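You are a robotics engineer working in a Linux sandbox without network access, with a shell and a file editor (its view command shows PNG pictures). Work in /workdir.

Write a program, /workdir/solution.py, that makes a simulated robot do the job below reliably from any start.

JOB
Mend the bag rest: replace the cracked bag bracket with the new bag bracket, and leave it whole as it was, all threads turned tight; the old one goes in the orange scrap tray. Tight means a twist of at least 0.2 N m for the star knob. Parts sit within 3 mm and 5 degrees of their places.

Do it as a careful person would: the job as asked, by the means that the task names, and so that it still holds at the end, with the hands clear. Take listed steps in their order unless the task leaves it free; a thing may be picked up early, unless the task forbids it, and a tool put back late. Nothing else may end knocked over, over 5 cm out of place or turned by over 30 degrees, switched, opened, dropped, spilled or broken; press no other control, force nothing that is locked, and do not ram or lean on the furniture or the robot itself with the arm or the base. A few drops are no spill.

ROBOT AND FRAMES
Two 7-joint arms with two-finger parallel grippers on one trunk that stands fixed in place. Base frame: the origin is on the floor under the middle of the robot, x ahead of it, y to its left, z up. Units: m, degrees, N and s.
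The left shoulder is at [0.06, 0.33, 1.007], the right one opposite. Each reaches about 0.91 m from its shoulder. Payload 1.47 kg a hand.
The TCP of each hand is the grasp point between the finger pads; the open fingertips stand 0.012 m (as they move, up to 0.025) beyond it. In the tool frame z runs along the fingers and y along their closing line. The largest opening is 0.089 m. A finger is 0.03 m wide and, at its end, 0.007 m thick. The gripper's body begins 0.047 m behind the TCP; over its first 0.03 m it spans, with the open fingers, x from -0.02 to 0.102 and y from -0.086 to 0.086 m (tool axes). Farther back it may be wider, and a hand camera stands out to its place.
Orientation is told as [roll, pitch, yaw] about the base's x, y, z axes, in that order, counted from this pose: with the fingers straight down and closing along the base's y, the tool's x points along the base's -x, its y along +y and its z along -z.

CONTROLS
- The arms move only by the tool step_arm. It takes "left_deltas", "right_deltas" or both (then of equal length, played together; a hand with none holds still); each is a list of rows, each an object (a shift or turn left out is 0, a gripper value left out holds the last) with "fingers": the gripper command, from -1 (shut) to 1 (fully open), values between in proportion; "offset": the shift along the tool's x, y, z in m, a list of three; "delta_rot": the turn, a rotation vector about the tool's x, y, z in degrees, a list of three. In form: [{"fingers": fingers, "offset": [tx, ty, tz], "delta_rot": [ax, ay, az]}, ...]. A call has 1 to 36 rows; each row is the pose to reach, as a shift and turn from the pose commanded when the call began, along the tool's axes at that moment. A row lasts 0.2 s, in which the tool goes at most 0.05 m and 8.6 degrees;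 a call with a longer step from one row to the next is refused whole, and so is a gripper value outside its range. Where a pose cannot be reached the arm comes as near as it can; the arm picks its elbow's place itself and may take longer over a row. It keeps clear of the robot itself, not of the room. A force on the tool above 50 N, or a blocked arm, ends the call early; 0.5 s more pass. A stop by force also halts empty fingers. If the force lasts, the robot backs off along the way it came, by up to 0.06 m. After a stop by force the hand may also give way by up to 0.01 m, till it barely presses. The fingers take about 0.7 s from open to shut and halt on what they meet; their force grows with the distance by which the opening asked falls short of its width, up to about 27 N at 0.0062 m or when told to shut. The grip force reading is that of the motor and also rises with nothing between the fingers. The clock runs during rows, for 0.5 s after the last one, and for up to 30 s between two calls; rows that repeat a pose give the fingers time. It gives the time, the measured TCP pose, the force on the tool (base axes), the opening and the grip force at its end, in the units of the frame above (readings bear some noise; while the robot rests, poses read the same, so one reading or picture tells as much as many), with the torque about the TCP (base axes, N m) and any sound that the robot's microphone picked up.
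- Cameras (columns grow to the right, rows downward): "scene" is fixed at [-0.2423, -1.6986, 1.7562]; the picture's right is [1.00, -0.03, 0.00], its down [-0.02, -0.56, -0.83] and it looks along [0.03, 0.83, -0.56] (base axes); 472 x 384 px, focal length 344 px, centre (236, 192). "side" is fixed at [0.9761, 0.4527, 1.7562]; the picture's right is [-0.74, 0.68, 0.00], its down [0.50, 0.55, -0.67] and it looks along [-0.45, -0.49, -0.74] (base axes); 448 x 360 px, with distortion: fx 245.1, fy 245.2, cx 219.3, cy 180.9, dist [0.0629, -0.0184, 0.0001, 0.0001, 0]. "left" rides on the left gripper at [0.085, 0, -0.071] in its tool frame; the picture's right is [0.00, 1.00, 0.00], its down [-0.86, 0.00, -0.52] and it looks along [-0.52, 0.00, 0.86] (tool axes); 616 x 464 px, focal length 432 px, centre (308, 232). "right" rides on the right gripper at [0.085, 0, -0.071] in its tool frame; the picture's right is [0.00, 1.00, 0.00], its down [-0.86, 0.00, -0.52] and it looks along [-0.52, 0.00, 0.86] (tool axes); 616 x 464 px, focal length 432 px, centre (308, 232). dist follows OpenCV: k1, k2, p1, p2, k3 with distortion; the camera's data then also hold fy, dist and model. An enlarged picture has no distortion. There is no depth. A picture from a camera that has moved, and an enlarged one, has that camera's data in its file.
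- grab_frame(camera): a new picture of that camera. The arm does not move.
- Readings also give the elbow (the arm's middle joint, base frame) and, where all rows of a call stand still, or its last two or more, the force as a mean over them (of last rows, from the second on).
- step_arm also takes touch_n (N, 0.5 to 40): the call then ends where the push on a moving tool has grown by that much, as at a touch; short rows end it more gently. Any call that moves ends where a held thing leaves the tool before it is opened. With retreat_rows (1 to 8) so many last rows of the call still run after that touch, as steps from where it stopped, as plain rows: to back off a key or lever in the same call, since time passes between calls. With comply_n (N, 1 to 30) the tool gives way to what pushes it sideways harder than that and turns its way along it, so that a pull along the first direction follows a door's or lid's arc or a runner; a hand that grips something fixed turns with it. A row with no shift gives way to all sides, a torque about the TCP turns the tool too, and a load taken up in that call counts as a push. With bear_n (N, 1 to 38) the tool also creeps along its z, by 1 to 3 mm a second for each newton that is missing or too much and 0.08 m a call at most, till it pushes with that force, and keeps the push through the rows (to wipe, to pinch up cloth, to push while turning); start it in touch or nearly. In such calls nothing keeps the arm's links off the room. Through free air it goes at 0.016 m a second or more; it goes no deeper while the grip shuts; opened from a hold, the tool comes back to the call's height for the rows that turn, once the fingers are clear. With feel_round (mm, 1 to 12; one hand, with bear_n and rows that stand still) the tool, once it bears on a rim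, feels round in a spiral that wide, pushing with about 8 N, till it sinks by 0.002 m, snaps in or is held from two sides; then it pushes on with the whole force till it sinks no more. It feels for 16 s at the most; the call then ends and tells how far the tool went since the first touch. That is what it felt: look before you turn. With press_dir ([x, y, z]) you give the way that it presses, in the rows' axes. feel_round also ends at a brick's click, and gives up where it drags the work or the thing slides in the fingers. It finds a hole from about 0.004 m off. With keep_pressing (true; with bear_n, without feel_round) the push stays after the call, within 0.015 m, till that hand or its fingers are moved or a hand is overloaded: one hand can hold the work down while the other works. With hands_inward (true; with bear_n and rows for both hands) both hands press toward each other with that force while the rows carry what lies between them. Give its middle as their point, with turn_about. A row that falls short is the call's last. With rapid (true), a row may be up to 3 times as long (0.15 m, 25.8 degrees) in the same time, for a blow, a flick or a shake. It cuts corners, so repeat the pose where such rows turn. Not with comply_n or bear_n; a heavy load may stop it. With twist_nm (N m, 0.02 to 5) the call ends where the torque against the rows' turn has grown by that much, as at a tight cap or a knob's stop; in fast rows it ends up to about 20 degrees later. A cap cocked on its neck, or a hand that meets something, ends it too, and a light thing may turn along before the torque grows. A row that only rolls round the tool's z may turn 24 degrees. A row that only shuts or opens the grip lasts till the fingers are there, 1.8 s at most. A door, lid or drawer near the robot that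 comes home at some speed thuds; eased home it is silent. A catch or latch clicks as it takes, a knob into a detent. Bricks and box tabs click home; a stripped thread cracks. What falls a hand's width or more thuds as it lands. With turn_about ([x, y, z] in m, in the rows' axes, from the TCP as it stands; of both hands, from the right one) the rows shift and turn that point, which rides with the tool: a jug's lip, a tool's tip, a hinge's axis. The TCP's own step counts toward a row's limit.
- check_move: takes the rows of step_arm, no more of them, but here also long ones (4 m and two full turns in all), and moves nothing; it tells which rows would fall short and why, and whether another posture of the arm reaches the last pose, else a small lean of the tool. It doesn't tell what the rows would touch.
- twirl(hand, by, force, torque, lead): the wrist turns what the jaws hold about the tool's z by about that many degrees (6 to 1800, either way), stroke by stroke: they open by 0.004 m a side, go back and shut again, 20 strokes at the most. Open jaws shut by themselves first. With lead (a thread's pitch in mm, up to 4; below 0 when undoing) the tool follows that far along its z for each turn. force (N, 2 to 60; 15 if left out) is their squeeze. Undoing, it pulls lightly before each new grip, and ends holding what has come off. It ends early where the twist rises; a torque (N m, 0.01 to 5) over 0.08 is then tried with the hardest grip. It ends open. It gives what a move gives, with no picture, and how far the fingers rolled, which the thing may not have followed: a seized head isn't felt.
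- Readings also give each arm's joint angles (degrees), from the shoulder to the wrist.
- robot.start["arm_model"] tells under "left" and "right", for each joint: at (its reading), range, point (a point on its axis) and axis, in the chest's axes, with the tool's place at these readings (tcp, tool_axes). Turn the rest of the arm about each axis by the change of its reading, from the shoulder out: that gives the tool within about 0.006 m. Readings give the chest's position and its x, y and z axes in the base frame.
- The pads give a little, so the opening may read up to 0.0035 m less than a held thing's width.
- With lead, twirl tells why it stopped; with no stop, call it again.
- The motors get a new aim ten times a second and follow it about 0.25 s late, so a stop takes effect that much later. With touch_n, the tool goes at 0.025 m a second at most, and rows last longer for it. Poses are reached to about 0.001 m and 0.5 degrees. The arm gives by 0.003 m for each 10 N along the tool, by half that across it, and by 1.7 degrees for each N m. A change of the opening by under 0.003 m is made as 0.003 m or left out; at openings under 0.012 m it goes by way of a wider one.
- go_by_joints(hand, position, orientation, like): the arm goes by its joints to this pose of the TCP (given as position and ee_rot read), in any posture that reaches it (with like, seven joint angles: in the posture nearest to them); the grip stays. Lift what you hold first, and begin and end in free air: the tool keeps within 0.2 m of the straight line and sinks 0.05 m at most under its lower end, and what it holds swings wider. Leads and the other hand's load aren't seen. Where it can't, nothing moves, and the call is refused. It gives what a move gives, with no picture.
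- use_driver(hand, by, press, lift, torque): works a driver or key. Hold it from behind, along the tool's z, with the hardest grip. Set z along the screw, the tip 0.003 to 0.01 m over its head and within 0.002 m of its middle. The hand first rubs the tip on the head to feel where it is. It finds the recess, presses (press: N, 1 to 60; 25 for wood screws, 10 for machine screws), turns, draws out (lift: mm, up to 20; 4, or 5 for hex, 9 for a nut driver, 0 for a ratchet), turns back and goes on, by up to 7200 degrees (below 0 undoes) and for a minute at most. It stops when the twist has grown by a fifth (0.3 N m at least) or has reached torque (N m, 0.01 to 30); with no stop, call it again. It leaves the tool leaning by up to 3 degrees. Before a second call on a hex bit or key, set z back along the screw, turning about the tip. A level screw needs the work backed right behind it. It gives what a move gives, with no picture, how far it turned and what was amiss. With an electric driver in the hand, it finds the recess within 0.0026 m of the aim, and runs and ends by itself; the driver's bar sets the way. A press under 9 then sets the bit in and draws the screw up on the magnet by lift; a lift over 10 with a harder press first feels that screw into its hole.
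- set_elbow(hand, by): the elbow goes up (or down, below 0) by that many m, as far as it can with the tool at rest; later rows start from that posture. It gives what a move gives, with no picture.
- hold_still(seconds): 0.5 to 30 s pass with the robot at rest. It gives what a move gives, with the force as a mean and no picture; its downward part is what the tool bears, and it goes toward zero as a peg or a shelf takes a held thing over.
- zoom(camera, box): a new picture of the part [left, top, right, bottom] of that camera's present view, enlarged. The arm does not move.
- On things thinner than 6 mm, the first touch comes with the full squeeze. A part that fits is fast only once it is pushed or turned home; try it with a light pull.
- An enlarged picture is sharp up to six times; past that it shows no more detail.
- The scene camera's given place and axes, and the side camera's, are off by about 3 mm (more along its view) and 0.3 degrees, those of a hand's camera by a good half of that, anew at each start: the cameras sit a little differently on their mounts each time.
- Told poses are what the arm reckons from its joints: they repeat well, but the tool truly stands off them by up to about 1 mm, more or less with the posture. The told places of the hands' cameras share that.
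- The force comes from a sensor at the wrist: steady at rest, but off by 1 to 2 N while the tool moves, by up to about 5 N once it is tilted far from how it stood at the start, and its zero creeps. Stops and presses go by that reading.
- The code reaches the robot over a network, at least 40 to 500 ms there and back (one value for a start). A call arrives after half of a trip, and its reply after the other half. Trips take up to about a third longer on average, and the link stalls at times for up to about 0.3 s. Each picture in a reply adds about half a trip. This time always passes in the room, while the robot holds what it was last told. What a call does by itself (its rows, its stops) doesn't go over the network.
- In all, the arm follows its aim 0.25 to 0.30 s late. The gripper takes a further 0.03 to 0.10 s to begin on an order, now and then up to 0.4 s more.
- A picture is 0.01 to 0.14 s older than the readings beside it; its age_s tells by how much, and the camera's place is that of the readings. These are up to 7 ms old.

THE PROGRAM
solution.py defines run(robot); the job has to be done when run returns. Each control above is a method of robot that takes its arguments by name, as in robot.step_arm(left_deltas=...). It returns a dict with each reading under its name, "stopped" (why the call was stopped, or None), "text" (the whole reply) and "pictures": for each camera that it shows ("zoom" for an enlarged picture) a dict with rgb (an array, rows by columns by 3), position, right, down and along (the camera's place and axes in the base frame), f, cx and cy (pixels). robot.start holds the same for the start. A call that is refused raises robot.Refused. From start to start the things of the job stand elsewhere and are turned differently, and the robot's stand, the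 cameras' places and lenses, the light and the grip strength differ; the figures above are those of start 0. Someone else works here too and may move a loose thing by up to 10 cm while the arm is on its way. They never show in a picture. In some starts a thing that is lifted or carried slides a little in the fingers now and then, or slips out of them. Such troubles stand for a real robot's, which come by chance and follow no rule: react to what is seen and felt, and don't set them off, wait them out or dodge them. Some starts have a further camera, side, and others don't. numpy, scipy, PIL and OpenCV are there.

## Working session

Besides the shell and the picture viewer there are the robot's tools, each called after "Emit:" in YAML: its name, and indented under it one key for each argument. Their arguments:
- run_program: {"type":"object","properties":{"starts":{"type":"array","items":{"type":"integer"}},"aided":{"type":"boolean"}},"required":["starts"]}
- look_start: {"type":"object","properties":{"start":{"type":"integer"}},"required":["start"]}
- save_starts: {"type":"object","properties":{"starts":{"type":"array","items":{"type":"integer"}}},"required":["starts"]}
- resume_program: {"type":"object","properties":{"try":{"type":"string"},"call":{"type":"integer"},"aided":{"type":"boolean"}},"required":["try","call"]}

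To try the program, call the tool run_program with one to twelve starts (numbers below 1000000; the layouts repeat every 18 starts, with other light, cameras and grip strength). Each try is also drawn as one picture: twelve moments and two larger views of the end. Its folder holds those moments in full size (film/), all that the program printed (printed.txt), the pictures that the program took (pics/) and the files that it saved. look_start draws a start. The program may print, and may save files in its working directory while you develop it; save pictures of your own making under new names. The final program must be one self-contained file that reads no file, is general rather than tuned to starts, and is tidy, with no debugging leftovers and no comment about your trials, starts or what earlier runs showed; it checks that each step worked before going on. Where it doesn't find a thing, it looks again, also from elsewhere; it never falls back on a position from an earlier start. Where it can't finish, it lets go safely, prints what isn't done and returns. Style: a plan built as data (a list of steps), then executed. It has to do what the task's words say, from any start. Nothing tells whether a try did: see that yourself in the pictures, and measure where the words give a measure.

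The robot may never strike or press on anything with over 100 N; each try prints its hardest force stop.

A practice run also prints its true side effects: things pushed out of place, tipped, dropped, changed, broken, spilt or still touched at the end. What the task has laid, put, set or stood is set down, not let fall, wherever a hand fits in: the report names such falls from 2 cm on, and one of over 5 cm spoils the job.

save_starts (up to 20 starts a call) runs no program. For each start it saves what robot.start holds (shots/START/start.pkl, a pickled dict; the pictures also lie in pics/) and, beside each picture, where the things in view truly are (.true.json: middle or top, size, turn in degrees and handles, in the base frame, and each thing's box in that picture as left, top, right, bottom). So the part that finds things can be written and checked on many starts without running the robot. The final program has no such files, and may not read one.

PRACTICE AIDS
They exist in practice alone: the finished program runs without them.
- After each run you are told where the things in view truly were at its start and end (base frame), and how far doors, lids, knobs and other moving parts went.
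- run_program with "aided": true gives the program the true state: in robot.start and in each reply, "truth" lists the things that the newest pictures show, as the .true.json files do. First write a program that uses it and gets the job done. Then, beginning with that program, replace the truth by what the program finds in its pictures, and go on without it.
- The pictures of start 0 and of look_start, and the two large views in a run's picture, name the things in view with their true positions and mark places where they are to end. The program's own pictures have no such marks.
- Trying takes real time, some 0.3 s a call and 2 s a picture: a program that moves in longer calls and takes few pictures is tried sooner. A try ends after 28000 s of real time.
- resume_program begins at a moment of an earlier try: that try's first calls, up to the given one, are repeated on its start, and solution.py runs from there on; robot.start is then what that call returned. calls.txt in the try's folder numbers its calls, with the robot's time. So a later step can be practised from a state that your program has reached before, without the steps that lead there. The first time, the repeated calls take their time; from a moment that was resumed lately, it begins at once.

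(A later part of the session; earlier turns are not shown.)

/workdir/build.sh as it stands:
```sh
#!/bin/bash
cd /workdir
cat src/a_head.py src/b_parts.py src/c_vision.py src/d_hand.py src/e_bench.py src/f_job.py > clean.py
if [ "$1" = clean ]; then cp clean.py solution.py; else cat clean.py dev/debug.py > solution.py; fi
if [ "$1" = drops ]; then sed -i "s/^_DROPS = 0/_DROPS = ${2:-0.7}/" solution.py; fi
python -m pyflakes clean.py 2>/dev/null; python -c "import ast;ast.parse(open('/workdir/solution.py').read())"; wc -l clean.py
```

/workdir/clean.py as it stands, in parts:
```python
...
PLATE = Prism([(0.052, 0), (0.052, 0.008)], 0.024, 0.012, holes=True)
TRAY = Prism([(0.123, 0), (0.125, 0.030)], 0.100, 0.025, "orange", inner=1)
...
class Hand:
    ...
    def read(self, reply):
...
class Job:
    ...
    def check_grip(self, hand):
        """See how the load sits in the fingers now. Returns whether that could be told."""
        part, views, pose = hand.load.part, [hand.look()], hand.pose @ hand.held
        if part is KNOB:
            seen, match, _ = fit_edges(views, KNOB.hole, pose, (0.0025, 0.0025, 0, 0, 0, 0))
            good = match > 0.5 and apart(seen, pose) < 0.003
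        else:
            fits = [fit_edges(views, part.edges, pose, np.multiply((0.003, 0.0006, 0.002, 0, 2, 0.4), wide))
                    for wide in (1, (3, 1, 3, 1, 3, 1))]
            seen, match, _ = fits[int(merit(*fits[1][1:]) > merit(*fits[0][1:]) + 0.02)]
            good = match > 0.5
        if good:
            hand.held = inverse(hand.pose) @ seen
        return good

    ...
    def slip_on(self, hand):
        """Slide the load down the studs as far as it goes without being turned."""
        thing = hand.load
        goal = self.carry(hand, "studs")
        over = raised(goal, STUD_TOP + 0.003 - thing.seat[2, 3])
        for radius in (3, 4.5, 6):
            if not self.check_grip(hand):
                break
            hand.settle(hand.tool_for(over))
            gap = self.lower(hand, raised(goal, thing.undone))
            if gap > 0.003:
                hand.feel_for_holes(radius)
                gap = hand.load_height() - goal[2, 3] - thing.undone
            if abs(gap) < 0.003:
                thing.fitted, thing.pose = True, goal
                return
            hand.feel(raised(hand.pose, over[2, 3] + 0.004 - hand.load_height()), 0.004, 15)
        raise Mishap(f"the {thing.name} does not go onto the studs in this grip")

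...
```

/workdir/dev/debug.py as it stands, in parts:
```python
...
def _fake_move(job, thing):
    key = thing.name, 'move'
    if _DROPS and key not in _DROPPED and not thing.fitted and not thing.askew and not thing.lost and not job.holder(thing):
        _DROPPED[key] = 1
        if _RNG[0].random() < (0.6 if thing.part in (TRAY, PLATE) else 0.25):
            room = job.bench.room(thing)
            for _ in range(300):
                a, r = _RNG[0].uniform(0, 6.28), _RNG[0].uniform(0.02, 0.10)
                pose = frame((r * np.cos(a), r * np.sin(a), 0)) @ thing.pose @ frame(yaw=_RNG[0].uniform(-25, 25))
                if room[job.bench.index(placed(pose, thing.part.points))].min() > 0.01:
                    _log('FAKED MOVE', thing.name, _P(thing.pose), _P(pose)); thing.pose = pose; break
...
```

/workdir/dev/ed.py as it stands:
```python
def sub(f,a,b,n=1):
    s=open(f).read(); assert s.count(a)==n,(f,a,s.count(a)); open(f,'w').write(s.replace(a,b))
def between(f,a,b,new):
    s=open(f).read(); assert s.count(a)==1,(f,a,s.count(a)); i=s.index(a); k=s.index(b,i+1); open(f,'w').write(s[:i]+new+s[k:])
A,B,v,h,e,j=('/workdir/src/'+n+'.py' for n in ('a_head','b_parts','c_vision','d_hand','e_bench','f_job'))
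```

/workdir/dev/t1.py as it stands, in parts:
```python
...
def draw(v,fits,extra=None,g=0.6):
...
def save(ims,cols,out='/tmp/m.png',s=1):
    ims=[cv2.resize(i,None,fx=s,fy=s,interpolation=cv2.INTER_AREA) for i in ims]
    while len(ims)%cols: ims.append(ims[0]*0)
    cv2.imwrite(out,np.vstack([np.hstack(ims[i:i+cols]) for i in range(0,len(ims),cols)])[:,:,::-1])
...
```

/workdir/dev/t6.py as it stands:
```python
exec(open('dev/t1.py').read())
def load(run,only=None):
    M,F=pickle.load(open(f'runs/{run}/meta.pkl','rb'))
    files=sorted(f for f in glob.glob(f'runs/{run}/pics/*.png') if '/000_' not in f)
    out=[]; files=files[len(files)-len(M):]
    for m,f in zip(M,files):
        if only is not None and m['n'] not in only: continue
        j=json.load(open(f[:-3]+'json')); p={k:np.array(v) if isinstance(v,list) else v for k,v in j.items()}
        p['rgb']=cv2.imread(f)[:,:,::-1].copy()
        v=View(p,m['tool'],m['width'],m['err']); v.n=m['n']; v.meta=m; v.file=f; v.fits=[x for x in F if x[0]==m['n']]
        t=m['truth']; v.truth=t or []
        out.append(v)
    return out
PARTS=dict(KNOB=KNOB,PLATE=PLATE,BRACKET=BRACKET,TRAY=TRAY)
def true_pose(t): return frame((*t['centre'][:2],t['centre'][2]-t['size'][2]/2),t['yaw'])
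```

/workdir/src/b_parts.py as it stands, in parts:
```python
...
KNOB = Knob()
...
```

Emit:
run_program:
  starts: [22,37,47,55,33,43,70,71,72,73]
  aided: true

```text
start 22: the program ran to its end; ended at 724 s after 268 calls; force stops 0; side effects: none; picture: runs/026_start22/film.png
truly, at the start (base frame, m): new bag bracket middle [0.577, -0.07, 0.765], turned 100.0 degrees; clamp plate middle [0.68, -0.075, 0.802], turned -90.0 degrees; star knob middle [0.68, -0.041, 0.815], turned -90.0 degrees; star knob middle [0.68, -0.109, 0.815], turned -90.0 degrees; cracked bag bracket middle [0.68, -0.075, 0.807], turned -90.0 degrees; scrap top [0.662, 0.114, 0.744], turned 5.0 degrees; green plug middle [0.547, -0.454, 0.746], turned 0.0 degrees; yellow plug middle [0.596, -0.46, 0.746], turned 180.0 degrees; red plug middle [0.635, -0.439, 0.746], turned 0.0 degrees; blue plug middle [0.679, -0.434, 0.746], turned 0.0 degrees; green grinding wheel middle [0.65, 0.285, 0.78], turned -90.0 degrees; orange scrap tray middle [0.662, 0.114, 0.755], turned 5.0 degrees; round wooden prop middle [0.65, 0.285, 0.755], turned -90.0 degrees; reducing bush middle [0.57, 0.375, 0.749], turned -90.0 degrees; brass hand nut middle [0.645, 0.388, 0.748], turned -90.0 degrees
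truly, at the end (base frame, m): new bag bracket middle [0.68, -0.075, 0.807], turned 90.0 degrees; clamp plate middle [0.681, -0.074, 0.802], turned -90.0 degrees; star knob middle [0.68, -0.041, 0.815], turned -97.0 degrees; star knob middle [0.68, -0.109, 0.815], turned 178.0 degrees; cracked bag bracket middle [0.66, 0.114, 0.769], turned -175.0 degrees; scrap top [0.662, 0.114, 0.744], turned 5.0 degrees; reducing bush middle [0.57, 0.375, 0.749], turned -90.0 degrees; green plug middle [0.547, -0.454, 0.746], turned 0.0 degrees; paper blotter middle [0.585, 0.46, 0.758], turned -90.0 degrees; green grinding wheel middle [0.65, 0.285, 0.78], turned -90.0 degrees; brass hand nut middle [0.645, 0.388, 0.748], turned -90.0 degrees; blotter rest middle [0.585, 0.505, 0.751], turned -90.0 degrees; round wooden prop middle [0.65, 0.285, 0.755], turned -90.0 degrees; red plug middle [0.635, -0.439, 0.746], turned 0.0 degrees; paper blotter middle [0.585, 0.55, 0.758], turned -90.0 degrees; blue plug middle [0.679, -0.434, 0.746], turned 0.0 degrees
[94 275s] Trouble (lift off the clamp plate): the clamp plate left the fingers
[267 718s] Done: the new bracket is fitted, both knobs are tight and the cracked bracket is in the tray.
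[268 724s] cpu 49

start 37: the program ran to its end; ended at 546 s after 245 calls; force stops 0; side effects: none; picture: runs/026_start37/film.png
truly, at the start (base frame, m): new bag bracket middle [0.705, -0.345, 0.765], turned 168.0 degrees; clamp plate middle [0.73, -0.125, 0.802], turned -90.0 degrees; star knob middle [0.73, -0.091, 0.815], turned -90.0 degrees; star knob middle [0.73, -0.159, 0.815], turned -90.0 degrees; cracked bag bracket middle [0.73, -0.125, 0.807], turned -90.0 degrees; scrap top [0.71, 0.066, 0.744], turned -8.0 degrees; green grinding wheel middle [0.7, 0.235, 0.78], turned -90.0 degrees; reducing bush middle [0.62, 0.325, 0.749], turned -90.0 degrees; round wooden prop middle [0.7, 0.235, 0.755], turned -90.0 degrees; orange scrap tray middle [0.71, 0.066, 0.755], turned -8.0 degrees; brass hand nut middle [0.695, 0.338, 0.748], turned -90.0 degrees; paper blotter middle [0.635, 0.41, 0.758], turned -90.0 degrees
truly, at the end (base frame, m): new bag bracket middle [0.731, -0.125, 0.807], turned -90.0 degrees; clamp plate middle [0.73, -0.124, 0.802], turned -90.0 degrees; star knob middle [0.73, -0.091, 0.815], turned -125.0 degrees; star knob middle [0.73, -0.159, 0.815], turned -172.0 degrees; cracked bag bracket middle [0.711, 0.067, 0.769], turned 173.0 degrees; scrap top [0.71, 0.066, 0.744], turned -8.0 degrees; reducing bush middle [0.62, 0.325, 0.749], turned -90.0 degrees; paper blotter middle [0.635, 0.41, 0.758], turned -90.0 degrees; green plug middle [0.597, -0.504, 0.746], turned 0.0 degrees; blotter rest middle [0.635, 0.455, 0.751], turned -90.0 degrees; green grinding wheel middle [0.7, 0.235, 0.78], turned -90.0 degrees; brass hand nut middle [0.695, 0.338, 0.748], turned -90.0 degrees; round wooden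 prop middle [0.7, 0.235, 0.755], turned -90.0 degrees
[244 541s] Done: the new bracket is fitted, both knobs are tight and the cracked bracket is in the tray.
[245 546s] cpu 13

start 47: the program ran to its end; ended at 747 s after 279 calls; force stops 0; side effects: none; picture: runs/026_start47/film.png
truly, at the start (base frame, m): new bag bracket middle [0.646, -0.316, 0.765], turned 141.0 degrees; clamp plate middle [0.68, -0.075, 0.802], turned -90.0 degrees; star knob middle [0.68, -0.041, 0.815], turned -90.0 degrees; star knob middle [0.68, -0.109, 0.815], turned -90.0 degrees; cracked bag bracket middle [0.68, -0.075, 0.807], turned -90.0 degrees; scrap top [0.728, 0.161, 0.744], turned -2.0 degrees; green plug middle [0.547, -0.454, 0.746], turned 0.0 degrees; yellow plug middle [0.596, -0.46, 0.746], turned 180.0 degrees; red plug middle [0.635, -0.439, 0.746], turned 0.0 degrees; blue plug middle [0.679, -0.434, 0.746], turned 0.0 degrees; green grinding wheel middle [0.65, 0.285, 0.78], turned -90.0 degrees; round wooden prop middle [0.65, 0.285, 0.755], turned -90.0 degrees; reducing bush middle [0.57, 0.375, 0.749], turned -90.0 degrees; orange scrap tray middle [0.728, 0.161, 0.755], turned -2.0 degrees; brass hand nut middle [0.645, 0.388, 0.748], turned -90.0 degrees
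truly, at the end (base frame, m): new bag bracket middle [0.68, -0.075, 0.807], turned 90.0 degrees; clamp plate middle [0.68, -0.075, 0.802], turned -90.0 degrees; star knob middle [0.68, -0.041, 0.815], turned -125.0 degrees; star knob middle [0.68, -0.109, 0.815], turned -96.0 degrees; cracked bag bracket middle [0.727, 0.162, 0.769], turned -2.0 degrees; scrap top [0.728, 0.161, 0.744], turned -2.0 degrees; reducing bush middle [0.57, 0.375, 0.749], turned -90.0 degrees; green plug middle [0.547, -0.454, 0.746], turned 0.0 degrees; paper blotter middle [0.585, 0.46, 0.758], turned -90.0 degrees; green grinding wheel middle [0.65, 0.285, 0.78], turned -90.0 degrees; blotter rest middle [0.585, 0.505, 0.751], turned -90.0 degrees; round wooden prop middle [0.65, 0.285, 0.755], turned -90.0 degrees; red plug middle [0.635, -0.439, 0.746], turned 0.0 degrees; paper blotter middle [0.585, 0.55, 0.758], turned -90.0 degrees; blue plug middle [0.679, -0.434, 0.746], turned 0.0 degrees
[133 367s] Trouble (fit the new bracket): the new bracket left the fingers
[278 741s] Done: the new bracket is fitted, both knobs are tight and the cracked bracket is in the tray.
[279 747s] cpu 64

start 55: the program ran to its end; ended at 676 s after 271 calls; force stops 0; side effects: none; picture: runs/026_start55/film.png
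truly, at the start (base frame, m): new bag bracket middle [0.705, -0.345, 0.765], turned 168.0 degrees; clamp plate middle [0.73, -0.125, 0.802], turned -90.0 degrees; star knob middle [0.73, -0.091, 0.815], turned -90.0 degrees; star knob middle [0.73, -0.159, 0.815], turned -90.0 degrees; cracked bag bracket middle [0.73, -0.125, 0.807], turned -90.0 degrees; scrap top [0.71, 0.066, 0.744], turned -8.0 degrees; green plug middle [0.597, -0.504, 0.746], turned 0.0 degrees
truly, at the end (base frame, m): new bag bracket middle [0.729, -0.125, 0.807], turned -90.0 degrees; clamp plate middle [0.73, -0.125, 0.802], turned 90.0 degrees; star knob middle [0.73, -0.091, 0.815], turned -96.0 degrees; star knob middle [0.73, -0.159, 0.815], turned -176.0 degrees; cracked bag bracket middle [0.707, 0.067, 0.769], turned 172.0 degrees; scrap top [0.71, 0.066, 0.744], turned -8.0 degrees; reducing bush middle [0.62, 0.325, 0.749], turned -90.0 degrees; paper blotter middle [0.635, 0.41, 0.758], turned -90.0 degrees; green plug middle [0.597, -0.504, 0.746], turned 0.0 degrees; blotter rest middle [0.635, 0.455, 0.751], turned -90.0 degrees; green grinding wheel middle [0.7, 0.235, 0.78], turned -90.0 degrees; brass hand nut middle [0.695, 0.338, 0.748], turned -90.0 degrees; round wooden prop middle [0.7, 0.235, 0.755], turned -90.0 degrees
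[133 321s] Trouble (put the clamp plate back): the clamp plate left the fingers
[270 670s] Done: the new bracket is fitted, both knobs are tight and the cracked bracket is in the tray.
[271 676s] cpu 44

start 33: the program ran to its end; ended at 656 s after 255 calls; force stops 0; side effects: none; picture: runs/026_start33/film.png
truly, at the start (base frame, m): new bag bracket middle [0.794, -0.039, 0.765], turned -101.0 degrees; clamp plate middle [0.68, 0.025, 0.802], turned -90.0 degrees; star knob middle [0.68, 0.059, 0.815], turned -90.0 degrees; star knob middle [0.68, -0.009, 0.815], turned -90.0 degrees; cracked bag bracket middle [0.68, 0.025, 0.807], turned -90.0 degrees; scrap top [0.68, 0.228, 0.744], turned -6.0 degrees; green plug middle [0.547, -0.354, 0.746], turned 0.0 degrees; yellow plug middle [0.597, -0.36, 0.746], turned 180.0 degrees; red plug middle [0.635, -0.339, 0.746], turned 0.0 degrees; blue plug middle [0.679, -0.334, 0.746], turned 0.0 degrees
truly, at the end (base frame, m): new bag bracket middle [0.681, 0.024, 0.807], turned -90.0 degrees; clamp plate middle [0.68, 0.025, 0.802], turned -90.0 degrees; star knob middle [0.68, 0.059, 0.815], turned -115.0 degrees; star knob middle [0.68, -0.009, 0.815], turned -107.0 degrees; cracked bag bracket middle [0.679, 0.229, 0.769], turned -6.0 degrees; scrap top [0.68, 0.228, 0.744], turned -6.0 degrees; green plug middle [0.547, -0.354, 0.746], turned 0.0 degrees; yellow plug middle [0.597, -0.36, 0.746], turned 180.0 degrees; green grinding wheel middle [0.65, 0.385, 0.78], turned -90.0 degrees; reducing bush middle [0.57, 0.475, 0.749], turned -90.0 degrees; red plug middle [0.635, -0.339, 0.746], turned 0.0 degrees; paper blotter middle [0.585, 0.56, 0.758], turned -90.0 degrees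; blue plug middle [0.679, -0.334, 0.746], turned 0.0 degrees; brass hand nut middle [0.645, 0.488, 0.748], turned -90.0 degrees; orange scrap tray middle [0.68, 0.228, 0.755], turned -6.0 degrees; blotter rest middle [0.585, 0.605, 0.751], turned -90.0 degrees
[253 645s] Done: the new bracket is fitted, both knobs are tight and the cracked bracket is in the tray.
[255 655s] cpu 12

start 43: the program ran to its end; ended at 622 s after 249 calls; force stops 0; side effects: none; picture: runs/026_start43/film.png
truly, at the start (base frame, m): new bag bracket middle [0.701, -0.28, 0.765], turned -12.0 degrees; clamp plate middle [0.68, -0.075, 0.802], turned -90.0 degrees; star knob middle [0.68, -0.041, 0.815], turned -90.0 degrees; star knob middle [0.68, -0.109, 0.815], turned -90.0 degrees; cracked bag bracket middle [0.68, -0.075, 0.807], turned -90.0 degrees; scrap top [0.674, 0.13, 0.744], turned -15.0 degrees; green plug middle [0.547, -0.454, 0.746], turned 0.0 degrees; yellow plug middle [0.596, -0.46, 0.746], turned 180.0 degrees; red plug middle [0.635, -0.439, 0.746], turned 0.0 degrees; blue plug middle [0.679, -0.434, 0.746], turned 0.0 degrees
truly, at the end (base frame, m): new bag bracket middle [0.68, -0.074, 0.807], turned 90.0 degrees; clamp plate middle [0.68, -0.074, 0.802], turned -90.0 degrees; star knob middle [0.68, -0.041, 0.815], turned -129.0 degrees; star knob middle [0.68, -0.109, 0.815], turned -93.0 degrees; cracked bag bracket middle [0.673, 0.13, 0.769], turned -15.0 degrees; scrap top [0.674, 0.13, 0.744], turned -15.0 degrees; reducing bush middle [0.57, 0.375, 0.749], turned -90.0 degrees; green plug middle [0.547, -0.454, 0.746], turned 0.0 degrees; paper blotter middle [0.585, 0.46, 0.758], turned -90.0 degrees; green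 grinding wheel middle [0.65, 0.285, 0.78], turned -90.0 degrees; brass hand nut middle [0.645, 0.388, 0.748], turned -90.0 degrees; blotter rest middle [0.585, 0.505, 0.751], turned -90.0 degrees; round wooden prop middle [0.65, 0.285, 0.755], turned -90.0 degrees; red plug middle [0.635, -0.439, 0.746], turned 0.0 degrees; paper blotter middle [0.585, 0.55, 0.758], turned -90.0 degrees; blue plug middle [0.679, -0.434, 0.746], turned 0.0 degrees
[248 616s] Done: the new bracket is fitted, both knobs are tight and the cracked bracket is in the tray.
[249 622s] cpu 14

start 70: the program ran to its end; ended at 699 s after 282 calls; force stops 0; side effects: none; picture: runs/026_start70/film.png
truly, at the start (base frame, m): new bag bracket middle [0.575, -0.249, 0.765], turned 92.0 degrees; clamp plate middle [0.68, -0.075, 0.802], turned -90.0 degrees; star knob middle [0.68, -0.041, 0.815], turned -90.0 degrees; star knob middle [0.68, -0.109, 0.815], turned -90.0 degrees; cracked bag bracket middle [0.68, -0.075, 0.807], turned -90.0 degrees; scrap top [0.676, 0.109, 0.744], turned -5.0 degrees; green plug middle [0.547, -0.454, 0.746], turned 0.0 degrees
truly, at the end (base frame, m): new bag bracket middle [0.681, -0.075, 0.807], turned 90.0 degrees; clamp plate middle [0.681, -0.075, 0.802], turned -90.0 degrees; star knob middle [0.68, -0.041, 0.815], turned -97.0 degrees; star knob middle [0.68, -0.109, 0.815], turned -94.0 degrees; cracked bag bracket middle [0.676, 0.109, 0.769], turned 175.0 degrees; scrap top [0.676, 0.109, 0.744], turned -5.0 degrees; reducing bush middle [0.57, 0.375, 0.749], turned -90.0 degrees; green plug middle [0.547, -0.454, 0.746], turned 0.0 degrees; paper blotter middle [0.585, 0.46, 0.758], turned -90.0 degrees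; green grinding wheel middle [0.65, 0.285, 0.78], turned -90.0 degrees; yellow plug middle [0.596, -0.46, 0.746], turned 180.0 degrees; brass hand nut middle [0.645, 0.388, 0.748], turned -90.0 degrees; blotter rest middle [0.585, 0.505, 0.751], turned -90.0 degrees; round wooden prop middle [0.65, 0.285, 0.755], turned -90.0 degrees; red plug middle [0.635, -0.439, 0.746], turned 0.0 degrees; blue plug middle [0.679, -0.434, 0.746], turned 0.0 degrees
[148 366s] Trouble (put the clamp plate back): the fingers shut to 0.000 m, not on the clamp plate
[281 694s] Done: the new bracket is fitted, both knobs are tight and the cracked bracket is in the tray.
[282 699s] cpu 46

start 71: the program ran to its end; ended at 644 s after 285 calls; force stops 0; side effects: none; picture: runs/026_start71/film.png
truly, at the start (base frame, m): new bag bracket middle [0.795, -0.087, 0.765], turned 92.0 degrees; clamp plate middle [0.68, -0.025, 0.802], turned -90.0 degrees; star knob middle [0.68, 0.009, 0.815], turned -90.0 degrees; star knob middle [0.68, -0.059, 0.815], turned -90.0 degrees; cracked bag bracket middle [0.68, -0.025, 0.807], turned -90.0 degrees; scrap top [0.684, 0.187, 0.744], turned 4.0 degrees; green grinding wheel middle [0.65, 0.335, 0.78], turned -90.0 degrees; round wooden prop middle [0.65, 0.335, 0.755], turned -90.0 degrees; reducing bush middle [0.57, 0.425, 0.749], turned -90.0 degrees; orange scrap tray middle [0.684, 0.187, 0.755], turned 4.0 degrees
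truly, at the end (base frame, m): new bag bracket middle [0.68, -0.025, 0.807], turned 90.0 degrees; clamp plate middle [0.681, -0.025, 0.802], turned -90.0 degrees; cracked bag bracket middle [0.684, 0.187, 0.769], turned 4.0 degrees; scrap top [0.684, 0.187, 0.744], turned 4.0 degrees; green plug middle [0.547, -0.404, 0.746], turned 0.0 degrees; reducing bush middle [0.57, 0.425, 0.749], turned -90.0 degrees; green grinding wheel middle [0.65, 0.335, 0.78], turned -90.0 degrees; yellow plug middle [0.597, -0.41, 0.746], turned 180.0 degrees; round wooden prop middle [0.65, 0.335, 0.755], turned -90.0 degrees; red plug middle [0.635, -0.389, 0.746], turned 0.0 degrees; brass hand nut middle [0.645, 0.438, 0.748], turned -90.0 degrees; blue plug middle [0.679, -0.384, 0.746], turned 0.0 degrees; blotter rest middle [0.585, 0.555, 0.751], turned -90.0 degrees; orange scrap tray middle [0.684, 0.187, 0.755], turned 4.0 degrees
[284 638s] Done: the new bracket is fitted, both knobs are tight and the cracked bracket is in the tray.
[285 644s] cpu 13

start 72: the program ran to its end; ended at 701 s after 260 calls; force stops 0; side effects: none; picture: runs/026_start72/film.png
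truly, at the start (base frame, m): new bag bracket middle [0.675, -0.178, 0.765], turned 13.0 degrees; clamp plate middle [0.68, 0.025, 0.802], turned -90.0 degrees; star knob middle [0.68, 0.059, 0.815], turned -90.0 degrees; star knob middle [0.68, -0.009, 0.815], turned -90.0 degrees; cracked bag bracket middle [0.68, 0.025, 0.807], turned -90.0 degrees; scrap top [0.676, 0.224, 0.744], turned 3.0 degrees; green plug middle [0.547, -0.354, 0.746], turned 0.0 degrees; green grinding wheel middle [0.65, 0.385, 0.78], turned -90.0 degrees; yellow plug middle [0.597, -0.36, 0.746], turned 180.0 degrees; red plug middle [0.635, -0.339, 0.746], turned 0.0 degrees; orange scrap tray middle [0.676, 0.224, 0.755], turned 3.0 degrees; round wooden prop middle [0.65, 0.385, 0.755], turned -90.0 degrees; reducing bush middle [0.57, 0.475, 0.749], turned -90.0 degrees; blue plug middle [0.679, -0.334, 0.746], turned 0.0 degrees
truly, at the end (base frame, m): new bag bracket middle [0.68, 0.025, 0.807], turned 90.0 degrees; clamp plate middle [0.68, 0.024, 0.802], turned -90.0 degrees; star knob middle [0.68, 0.059, 0.815], turned -178.0 degrees; star knob middle [0.68, -0.009, 0.815], turned -105.0 degrees; cracked bag bracket middle [0.677, 0.224, 0.769], turned 3.0 degrees; scrap top [0.676, 0.224, 0.744], turned 3.0 degrees; green plug middle [0.547, -0.354, 0.746], turned 0.0 degrees; yellow plug middle [0.597, -0.36, 0.746], turned 180.0 degrees; green grinding wheel middle [0.65, 0.385, 0.78], turned -90.0 degrees; reducing bush middle [0.57, 0.475, 0.749], turned -90.0 degrees; red plug middle [0.635, -0.339, 0.746], turned 0.0 degrees; round wooden prop middle [0.65, 0.385, 0.755], turned -90.0 degrees; paper blotter middle [0.585, 0.56, 0.758], turned -90.0 degrees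; blue plug middle [0.679, -0.334, 0.746], turned 0.0 degrees; brass hand nut middle [0.645, 0.488, 0.748], turned -90.0 degrees; orange scrap tray middle [0.676, 0.224, 0.755], turned 3.0 degrees
[258 691s] Done: the new bracket is fitted, both knobs are tight and the cracked bracket is in the tray.
[260 701s] cpu 14

start 73: the program ran to its end; ended at 540 s after 229 calls; force stops 0; side effects: none; picture: runs/026_start73/film.png
truly, at the start (base frame, m): new bag bracket middle [0.705, -0.345, 0.765], turned 168.0 degrees; clamp plate middle [0.73, -0.125, 0.802], turned -90.0 degrees; star knob middle [0.73, -0.091, 0.815], turned -90.0 degrees; star knob middle [0.73, -0.159, 0.815], turned -90.0 degrees; cracked bag bracket middle [0.73, -0.125, 0.807], turned -90.0 degrees; scrap top [0.71, 0.066, 0.744], turned -8.0 degrees; green plug middle [0.597, -0.504, 0.746], turned 0.0 degrees
truly, at the end (base frame, m): new bag bracket middle [0.73, -0.125, 0.807], turned -90.0 degrees; clamp plate middle [0.73, -0.125, 0.802], turned -90.0 degrees; star knob middle [0.73, -0.091, 0.815], turned -122.0 degrees; star knob middle [0.73, -0.159, 0.815], turned -169.0 degrees; cracked bag bracket middle [0.711, 0.066, 0.769], turned 172.0 degrees; scrap top [0.71, 0.066, 0.744], turned -8.0 degrees; reducing bush middle [0.62, 0.325, 0.749], turned -90.0 degrees; paper blotter middle [0.635, 0.41, 0.758], turned -90.0 degrees; green plug middle [0.597, -0.504, 0.746], turned 0.0 degrees; blotter rest middle [0.635, 0.455, 0.751], turned -90.0 degrees; green grinding wheel middle [0.7, 0.235, 0.78], turned -90.0 degrees; brass hand nut middle [0.695, 0.338, 0.748], turned -90.0 degrees; round wooden prop middle [0.7, 0.235, 0.755], turned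 -90.0 degrees
[228 535s] Done: the new bracket is fitted, both knobs are tight and the cracked bracket is in the tray.
[229 540s] cpu 15
```

```bash
cd /workdir && cp -r src dev/src_026 && for d in runs/026_*; do echo "== $d: grip-fail $(grep -c 'check_grip.*False' $d/debug.txt) feel $(grep -c feel_round $d/debug.txt) joints $(grep -c ' go_b' $d/debug.txt) setelbow $(grep -c ' set_ ' $d/debug.txt) tight $(grep '< tighten' $d/debug.txt | awk '{printf "%s ",$NF}') excess $(grep '< knob_excess' $d/debug.txt | awk '{printf "%s ",$NF}') lower $(grep '< lower' $d/debug.txt | awk '{printf "%s ",$NF}')"; echo "   bracket m: $(grep 'fit BRACKET' $d/debug.txt | grep -o ' m0\.[0-9]*' | tr -d '\n')"; done; grep -h "heard" runs/026_*/debug.txt | cut -c1-20,100-220 | head -20
```

```text
== runs/026_start22: grip-fail 0 feel 1 joints 0 setelbow 6 tight 0.3250 0.3050  excess -0.0012 -0.0000 0.0001  lower 0.0005 0.0005 -0.0000 0.0007 0.0002 0.0003 0.0004 0.0070 
   bracket m:  m0.72 m0.73 m0.67 m0.67 m0.58 m0.72 m0.77 m0.77 m0.54
== runs/026_start33: grip-fail 0 feel 1 joints 0 setelbow 9 tight 0.3000 0.3300  excess 0.0001 -0.0003 -0.0002  lower 0.0006 0.0002 -0.0003 0.0002 -0.0003 0.0002 0.0000 0.0063 
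   bracket m:  m0.71 m0.69 m0.67 m0.67 m0.55 m0.65 m0.64 m0.64 m0.52
== runs/026_start37: grip-fail 0 feel 1 joints 0 setelbow 3 tight 0.3100 0.3150  excess -0.0038 -0.0002 0.0001  lower 0.0004 -0.0003 -0.0008 0.0008 -0.0008 0.0220 0.0004 0.0002 
   bracket m:  m0.00 m0.66 m0.69 m0.69 m0.55 m0.68 m0.69 m0.41 m0.53
== runs/026_start43: grip-fail 0 feel 0 joints 1 setelbow 9 tight 0.3300 0.3400  excess 0.0012 -0.0001 -0.0001  lower 0.0001 0.0004 -0.0004 0.0014 -0.0005 0.0000 -0.0004 -0.0001 
   bracket m:  m0.75 m0.66 m0.68 m0.68 m0.54 m0.70 m0.77 m0.77 m0.52
== runs/026_start47: grip-fail 0 feel 0 joints 0 setelbow 9 tight 0.3600 0.3050  excess -0.0013 -0.0001 -0.0000  lower 0.0004 -0.0006 0.0001 0.0008 -0.0003 0.0011 -0.0009 -0.0003 
   bracket m:  m0.00 m0.69 m0.68 m0.68 m0.58 m0.67 m0.69 m0.48 m0.68 m0.76 m0.76 m0.52
== runs/026_start55: grip-fail 0 feel 2 joints 0 setelbow 3 tight 0.3350 0.3150  excess 0.0007 0.0003 0.0003  lower 0.0006 0.0006 -0.0002 -0.0000 0.0030 -0.0003 0.0065 0.0064 
   bracket m:  m0.00 m0.66 m0.71 m0.71 m0.55 m0.67 m0.71 m0.47 m0.55
== runs/026_start70: grip-fail 0 feel 0 joints 0 setelbow 7 tight 0.3500 0.3200  excess -0.0013 -0.0000 -0.0001  lower 0.0002 0.0000 -0.0004 -0.0000 -0.0015 -0.0016 0.0002 -0.0003 
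   bracket m:  m0.50 m0.72 m0.62 m0.62 m0.59 m0.75 m0.78 m0.78 m0.52
== runs/026_start71: grip-fail 0 feel 1 joints 0 setelbow 8 tight 0.3600 0.3000  excess -0.0005 0.0000 0.0001  lower 0.0004 0.0006 -0.0004 0.0004 0.0001 -0.0005 0.0001 0.0001 0.0066 
   bracket m:  m0.66 m0.75 m0.69 m0.69 m0.49 m0.71 m0.78 m0.78 m0.72 m0.71 m0.79 m0.79 m0.57
== runs/026_start72: grip-fail 0 feel 0 joints 0 setelbow 8 tight 0.3000 0.3200  excess -0.0031 -0.0000 0.0001  lower 0.0000 0.0003 -0.0007 0.0004 0.0004 -0.0004 0.0002 0.0003 
   bracket m:  m0.66 m0.67 m0.71 m0.71 m0.51 m0.68 m0.52 m0.52 m0.58
== runs/026_start73: grip-fail 0 feel 0 joints 0 setelbow 3 tight 0.3150 0.3050  excess 0.0014 -0.0002 -0.0002  lower 0.0002 0.0010 -0.0022 -0.0003 0.0001 -0.0003 0.0000 -0.0001 
   bracket m:  m0.00 m0.65 m0.69 m0.69 m0.53 m0.66 m0.75 m0.75 m0.51
```

View /workdir/runs/026_start47/film.png

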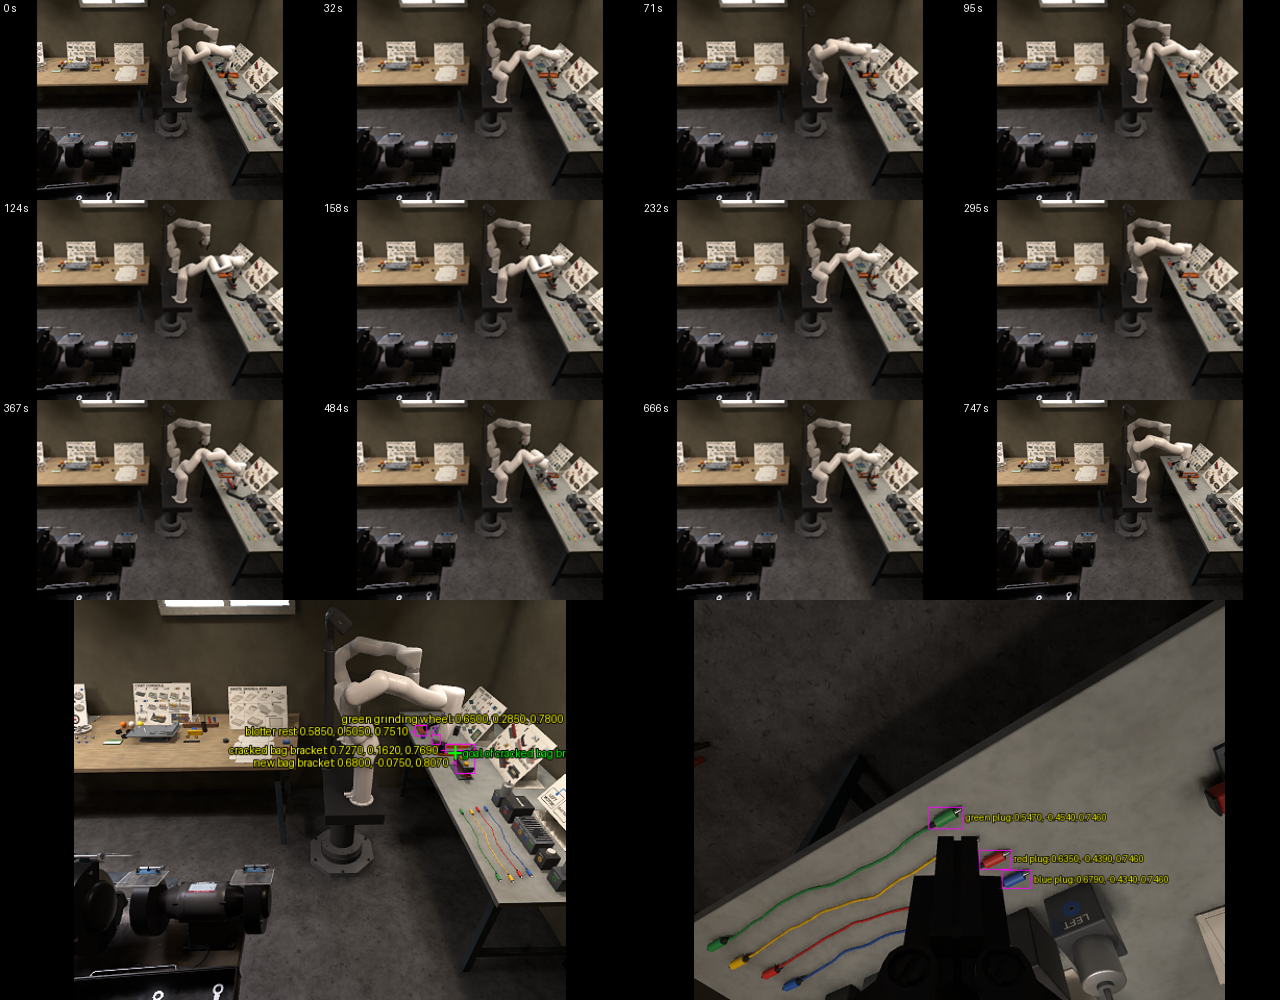

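```bash
cd /workdir && grep -n "fit BRACKET" runs/026_start72/debug.txt runs/026_start37/debug.txt | cut -c1-200; cat > dev/fits.py <<'EOF'
"""python dev/fits.py RUN n [RUN n ...] : draw the fits made on those pictures"""
exec(open('dev/t6.py').read())
ims=[]
for run_,n in zip(sys.argv[1::2],map(int,sys.argv[2::2])):
    for v in load(run_,[n]):
        f=v.fits[0]; ims.append(draw(v,[(PARTS.get(f[1],KNOB),f[4][0])]))
save(ims,min(3,len(ims)))
EOF
```

```text
runs/026_start72/debug.txt:72:[32 76s]    fit BRACKET (0.6693,-0.1738,0.7390 y12.5 t0.0) m0.66 s0.08 d [-2.8  7.7  0. ] [ 0.   0.  -0.5]
runs/026_start72/debug.txt:73:[32 76s]    fit BRACKET (0.6748,-0.1804,0.7390 y13.0 t0.0) m0.67 s1.00 d [1. 0. 0.] [ 0.  0. -0.]
runs/026_start72/debug.txt:193:[114 329s]    fit BRACKET (0.6783,0.2245,0.7861 y-178.0 t0.2) m0.71 s0.46 d [-0.9 -0.2  0.4] [ 0.   0.2 -0.2]
runs/026_start72/debug.txt:194:[114 329s]    fit BRACKET (0.6783,0.2245,0.7861 y-178.0 t0.2) m0.71 s0.46 d [-0.9 -0.2  0.4] [ 0.   0.2 -0.2]
runs/026_start72/debug.txt:205:[121 342s]    fit BRACKET (0.6775,0.2246,0.7430 y-177.3 t0.0) m0.51 s0.80 d [-0.2 -0.2  0. ] [-0.   0.   0.2]
runs/026_start72/debug.txt:213:[125 357s]    fit BRACKET (0.6752,-0.1794,0.7390 y12.7 t0.0) m0.68 s0.81 d [0.6 0.9 0. ] [ 0.   0.  -0.3]
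runs/026_start72/debug.txt:227:[134 376s]    fit BRACKET (0.6807,0.0217,0.8267 y89.9 t0.1) m0.52 s0.45 d [-1.8 -0.3  0.4] [-0.   0.3 -0. ]
runs/026_start72/debug.txt:228:[134 376s]    fit BRACKET (0.6807,0.0217,0.8266 y89.9 t0.2) m0.52 s0.45 d [-1.8 -0.3  0.4] [ 0.   0.3 -0. ]
runs/026_start72/debug.txt:240:[142 392s]    fit BRACKET (0.6804,0.0222,0.7810 y89.9 t0.0) m0.58 s0.81 d [-1.3  0.   0. ] [ 0.   0.  -0.2]
runs/026_start37/debug.txt:50:[21 41s]    fit BRACKET (0.7031,-0.3445,0.7403 y167.9 t0.0) m0.00 s0.00 d [-0.  0.  0.] [ 0.  0. -0.]
runs/026_start37/debug.txt:51:[21 41s]    fit BRACKET (0.7056,-0.3445,0.7403 y167.9 t0.0) m0.66 s1.00 d [-2.5 -0.5  0. ] [0. 0. 0.]
runs/026_start37/debug.txt:172:[104 248s]    fit BRACKET (0.7128,0.0639,0.7863 y-7.9 t0.2) m0.69 s0.34 d [0.8 0.1 0.4] [ 0.  -0.1 -0.2]
runs/026_start37/debug.txt:173:[104 248s]    fit BRACKET (0.7128,0.0639,0.7863 y-7.9 t0.2) m0.69 s0.34 d [0.8 0.1 0.4] [-0.  -0.1 -0.2]
runs/026_start37/debug.txt:184:[111 258s]    fit BRACKET (0.7126,0.0655,0.7444 y-7.5 t0.2) m0.55 s0.69 d [-0.3 -0.2  0. ] [-0.  -0.   0.1]
runs/026_start37/debug.txt:190:[113 264s]    fit BRACKET (0.7070,-0.3453,0.7403 y168.0 t0.0) m0.68 s0.80 d [-1.5  0.5  0. ] [0.  0.  0.1]
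runs/026_start37/debug.txt:205:[123 282s]    fit BRACKET (0.7322,-0.1262,0.8270 y-90.0 t0.1) m0.69 s0.42 d [ 0.8  0.6 -0.8] [0.  0.2 0.2]
runs/026_start37/debug.txt:206:[123 282s]    fit BRACKET (0.7323,-0.1139,0.8342 y-90.0 t10.5) m0.41 s0.41 d [-11.5   0.6   6.5] [ -0.  -10.3   0.2]
runs/026_start37/debug.txt:216:[129 292s]    fit BRACKET (0.7322,-0.1247,0.7823 y-90.0 t0.0) m0.53 s0.74 d [-1.2  0.8  0. ] [ 0.  0. -0.]
```

```bash
cd /workdir && OMP_NUM_THREADS=1 timeout 100 python dev/fits.py 026_start72 134 026_start37 123 026_start72 142
```

```text
(no output)
```

View /tmp/m.png

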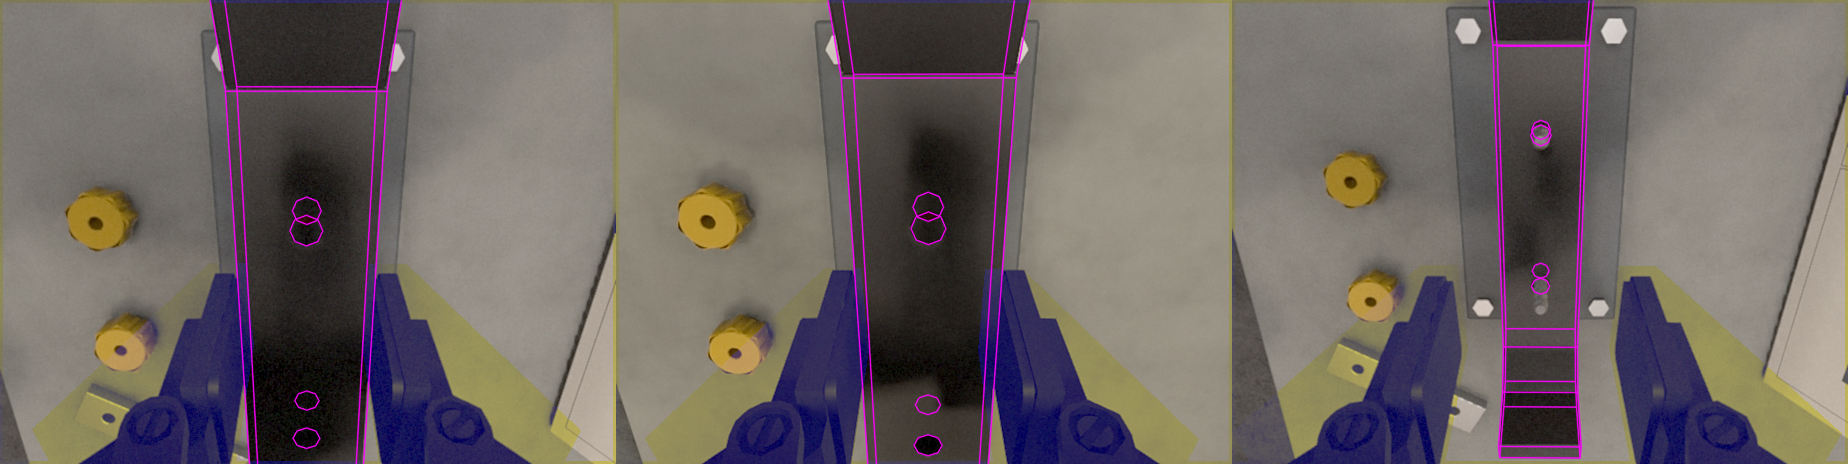

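```bash
cd /workdir && cat > /tmp/e5.py <<'EOF'
exec(open('/workdir/dev/ed.py').read())
sub(j,'''        for radius in (3, 4.5, 6):
            if not self.check_grip(hand):
                break
''','''        for earlier_tries, radius in enumerate((3, 4.5, 6)):
            if not self.check_grip(hand) and earlier_tries:
                break
''')
sub(j,'''            good = match > 0.5
        if good:''','''            good = match > 0.45
        if good:''')
sub('/workdir/dev/debug.py','''(0.6 if thing.part in (TRAY, PLATE) else 0.25)''','''(1.0 if thing.part is TRAY else 0.4)''')
EOF
python /tmp/e5.py && ./build.sh drops 0.000001 && awk 'length>120{print FILENAME": "FNR": "length}' clean.py
```

```text
1542 clean.py
clean.py: 908: 121
clean.py: 1164: 122
```

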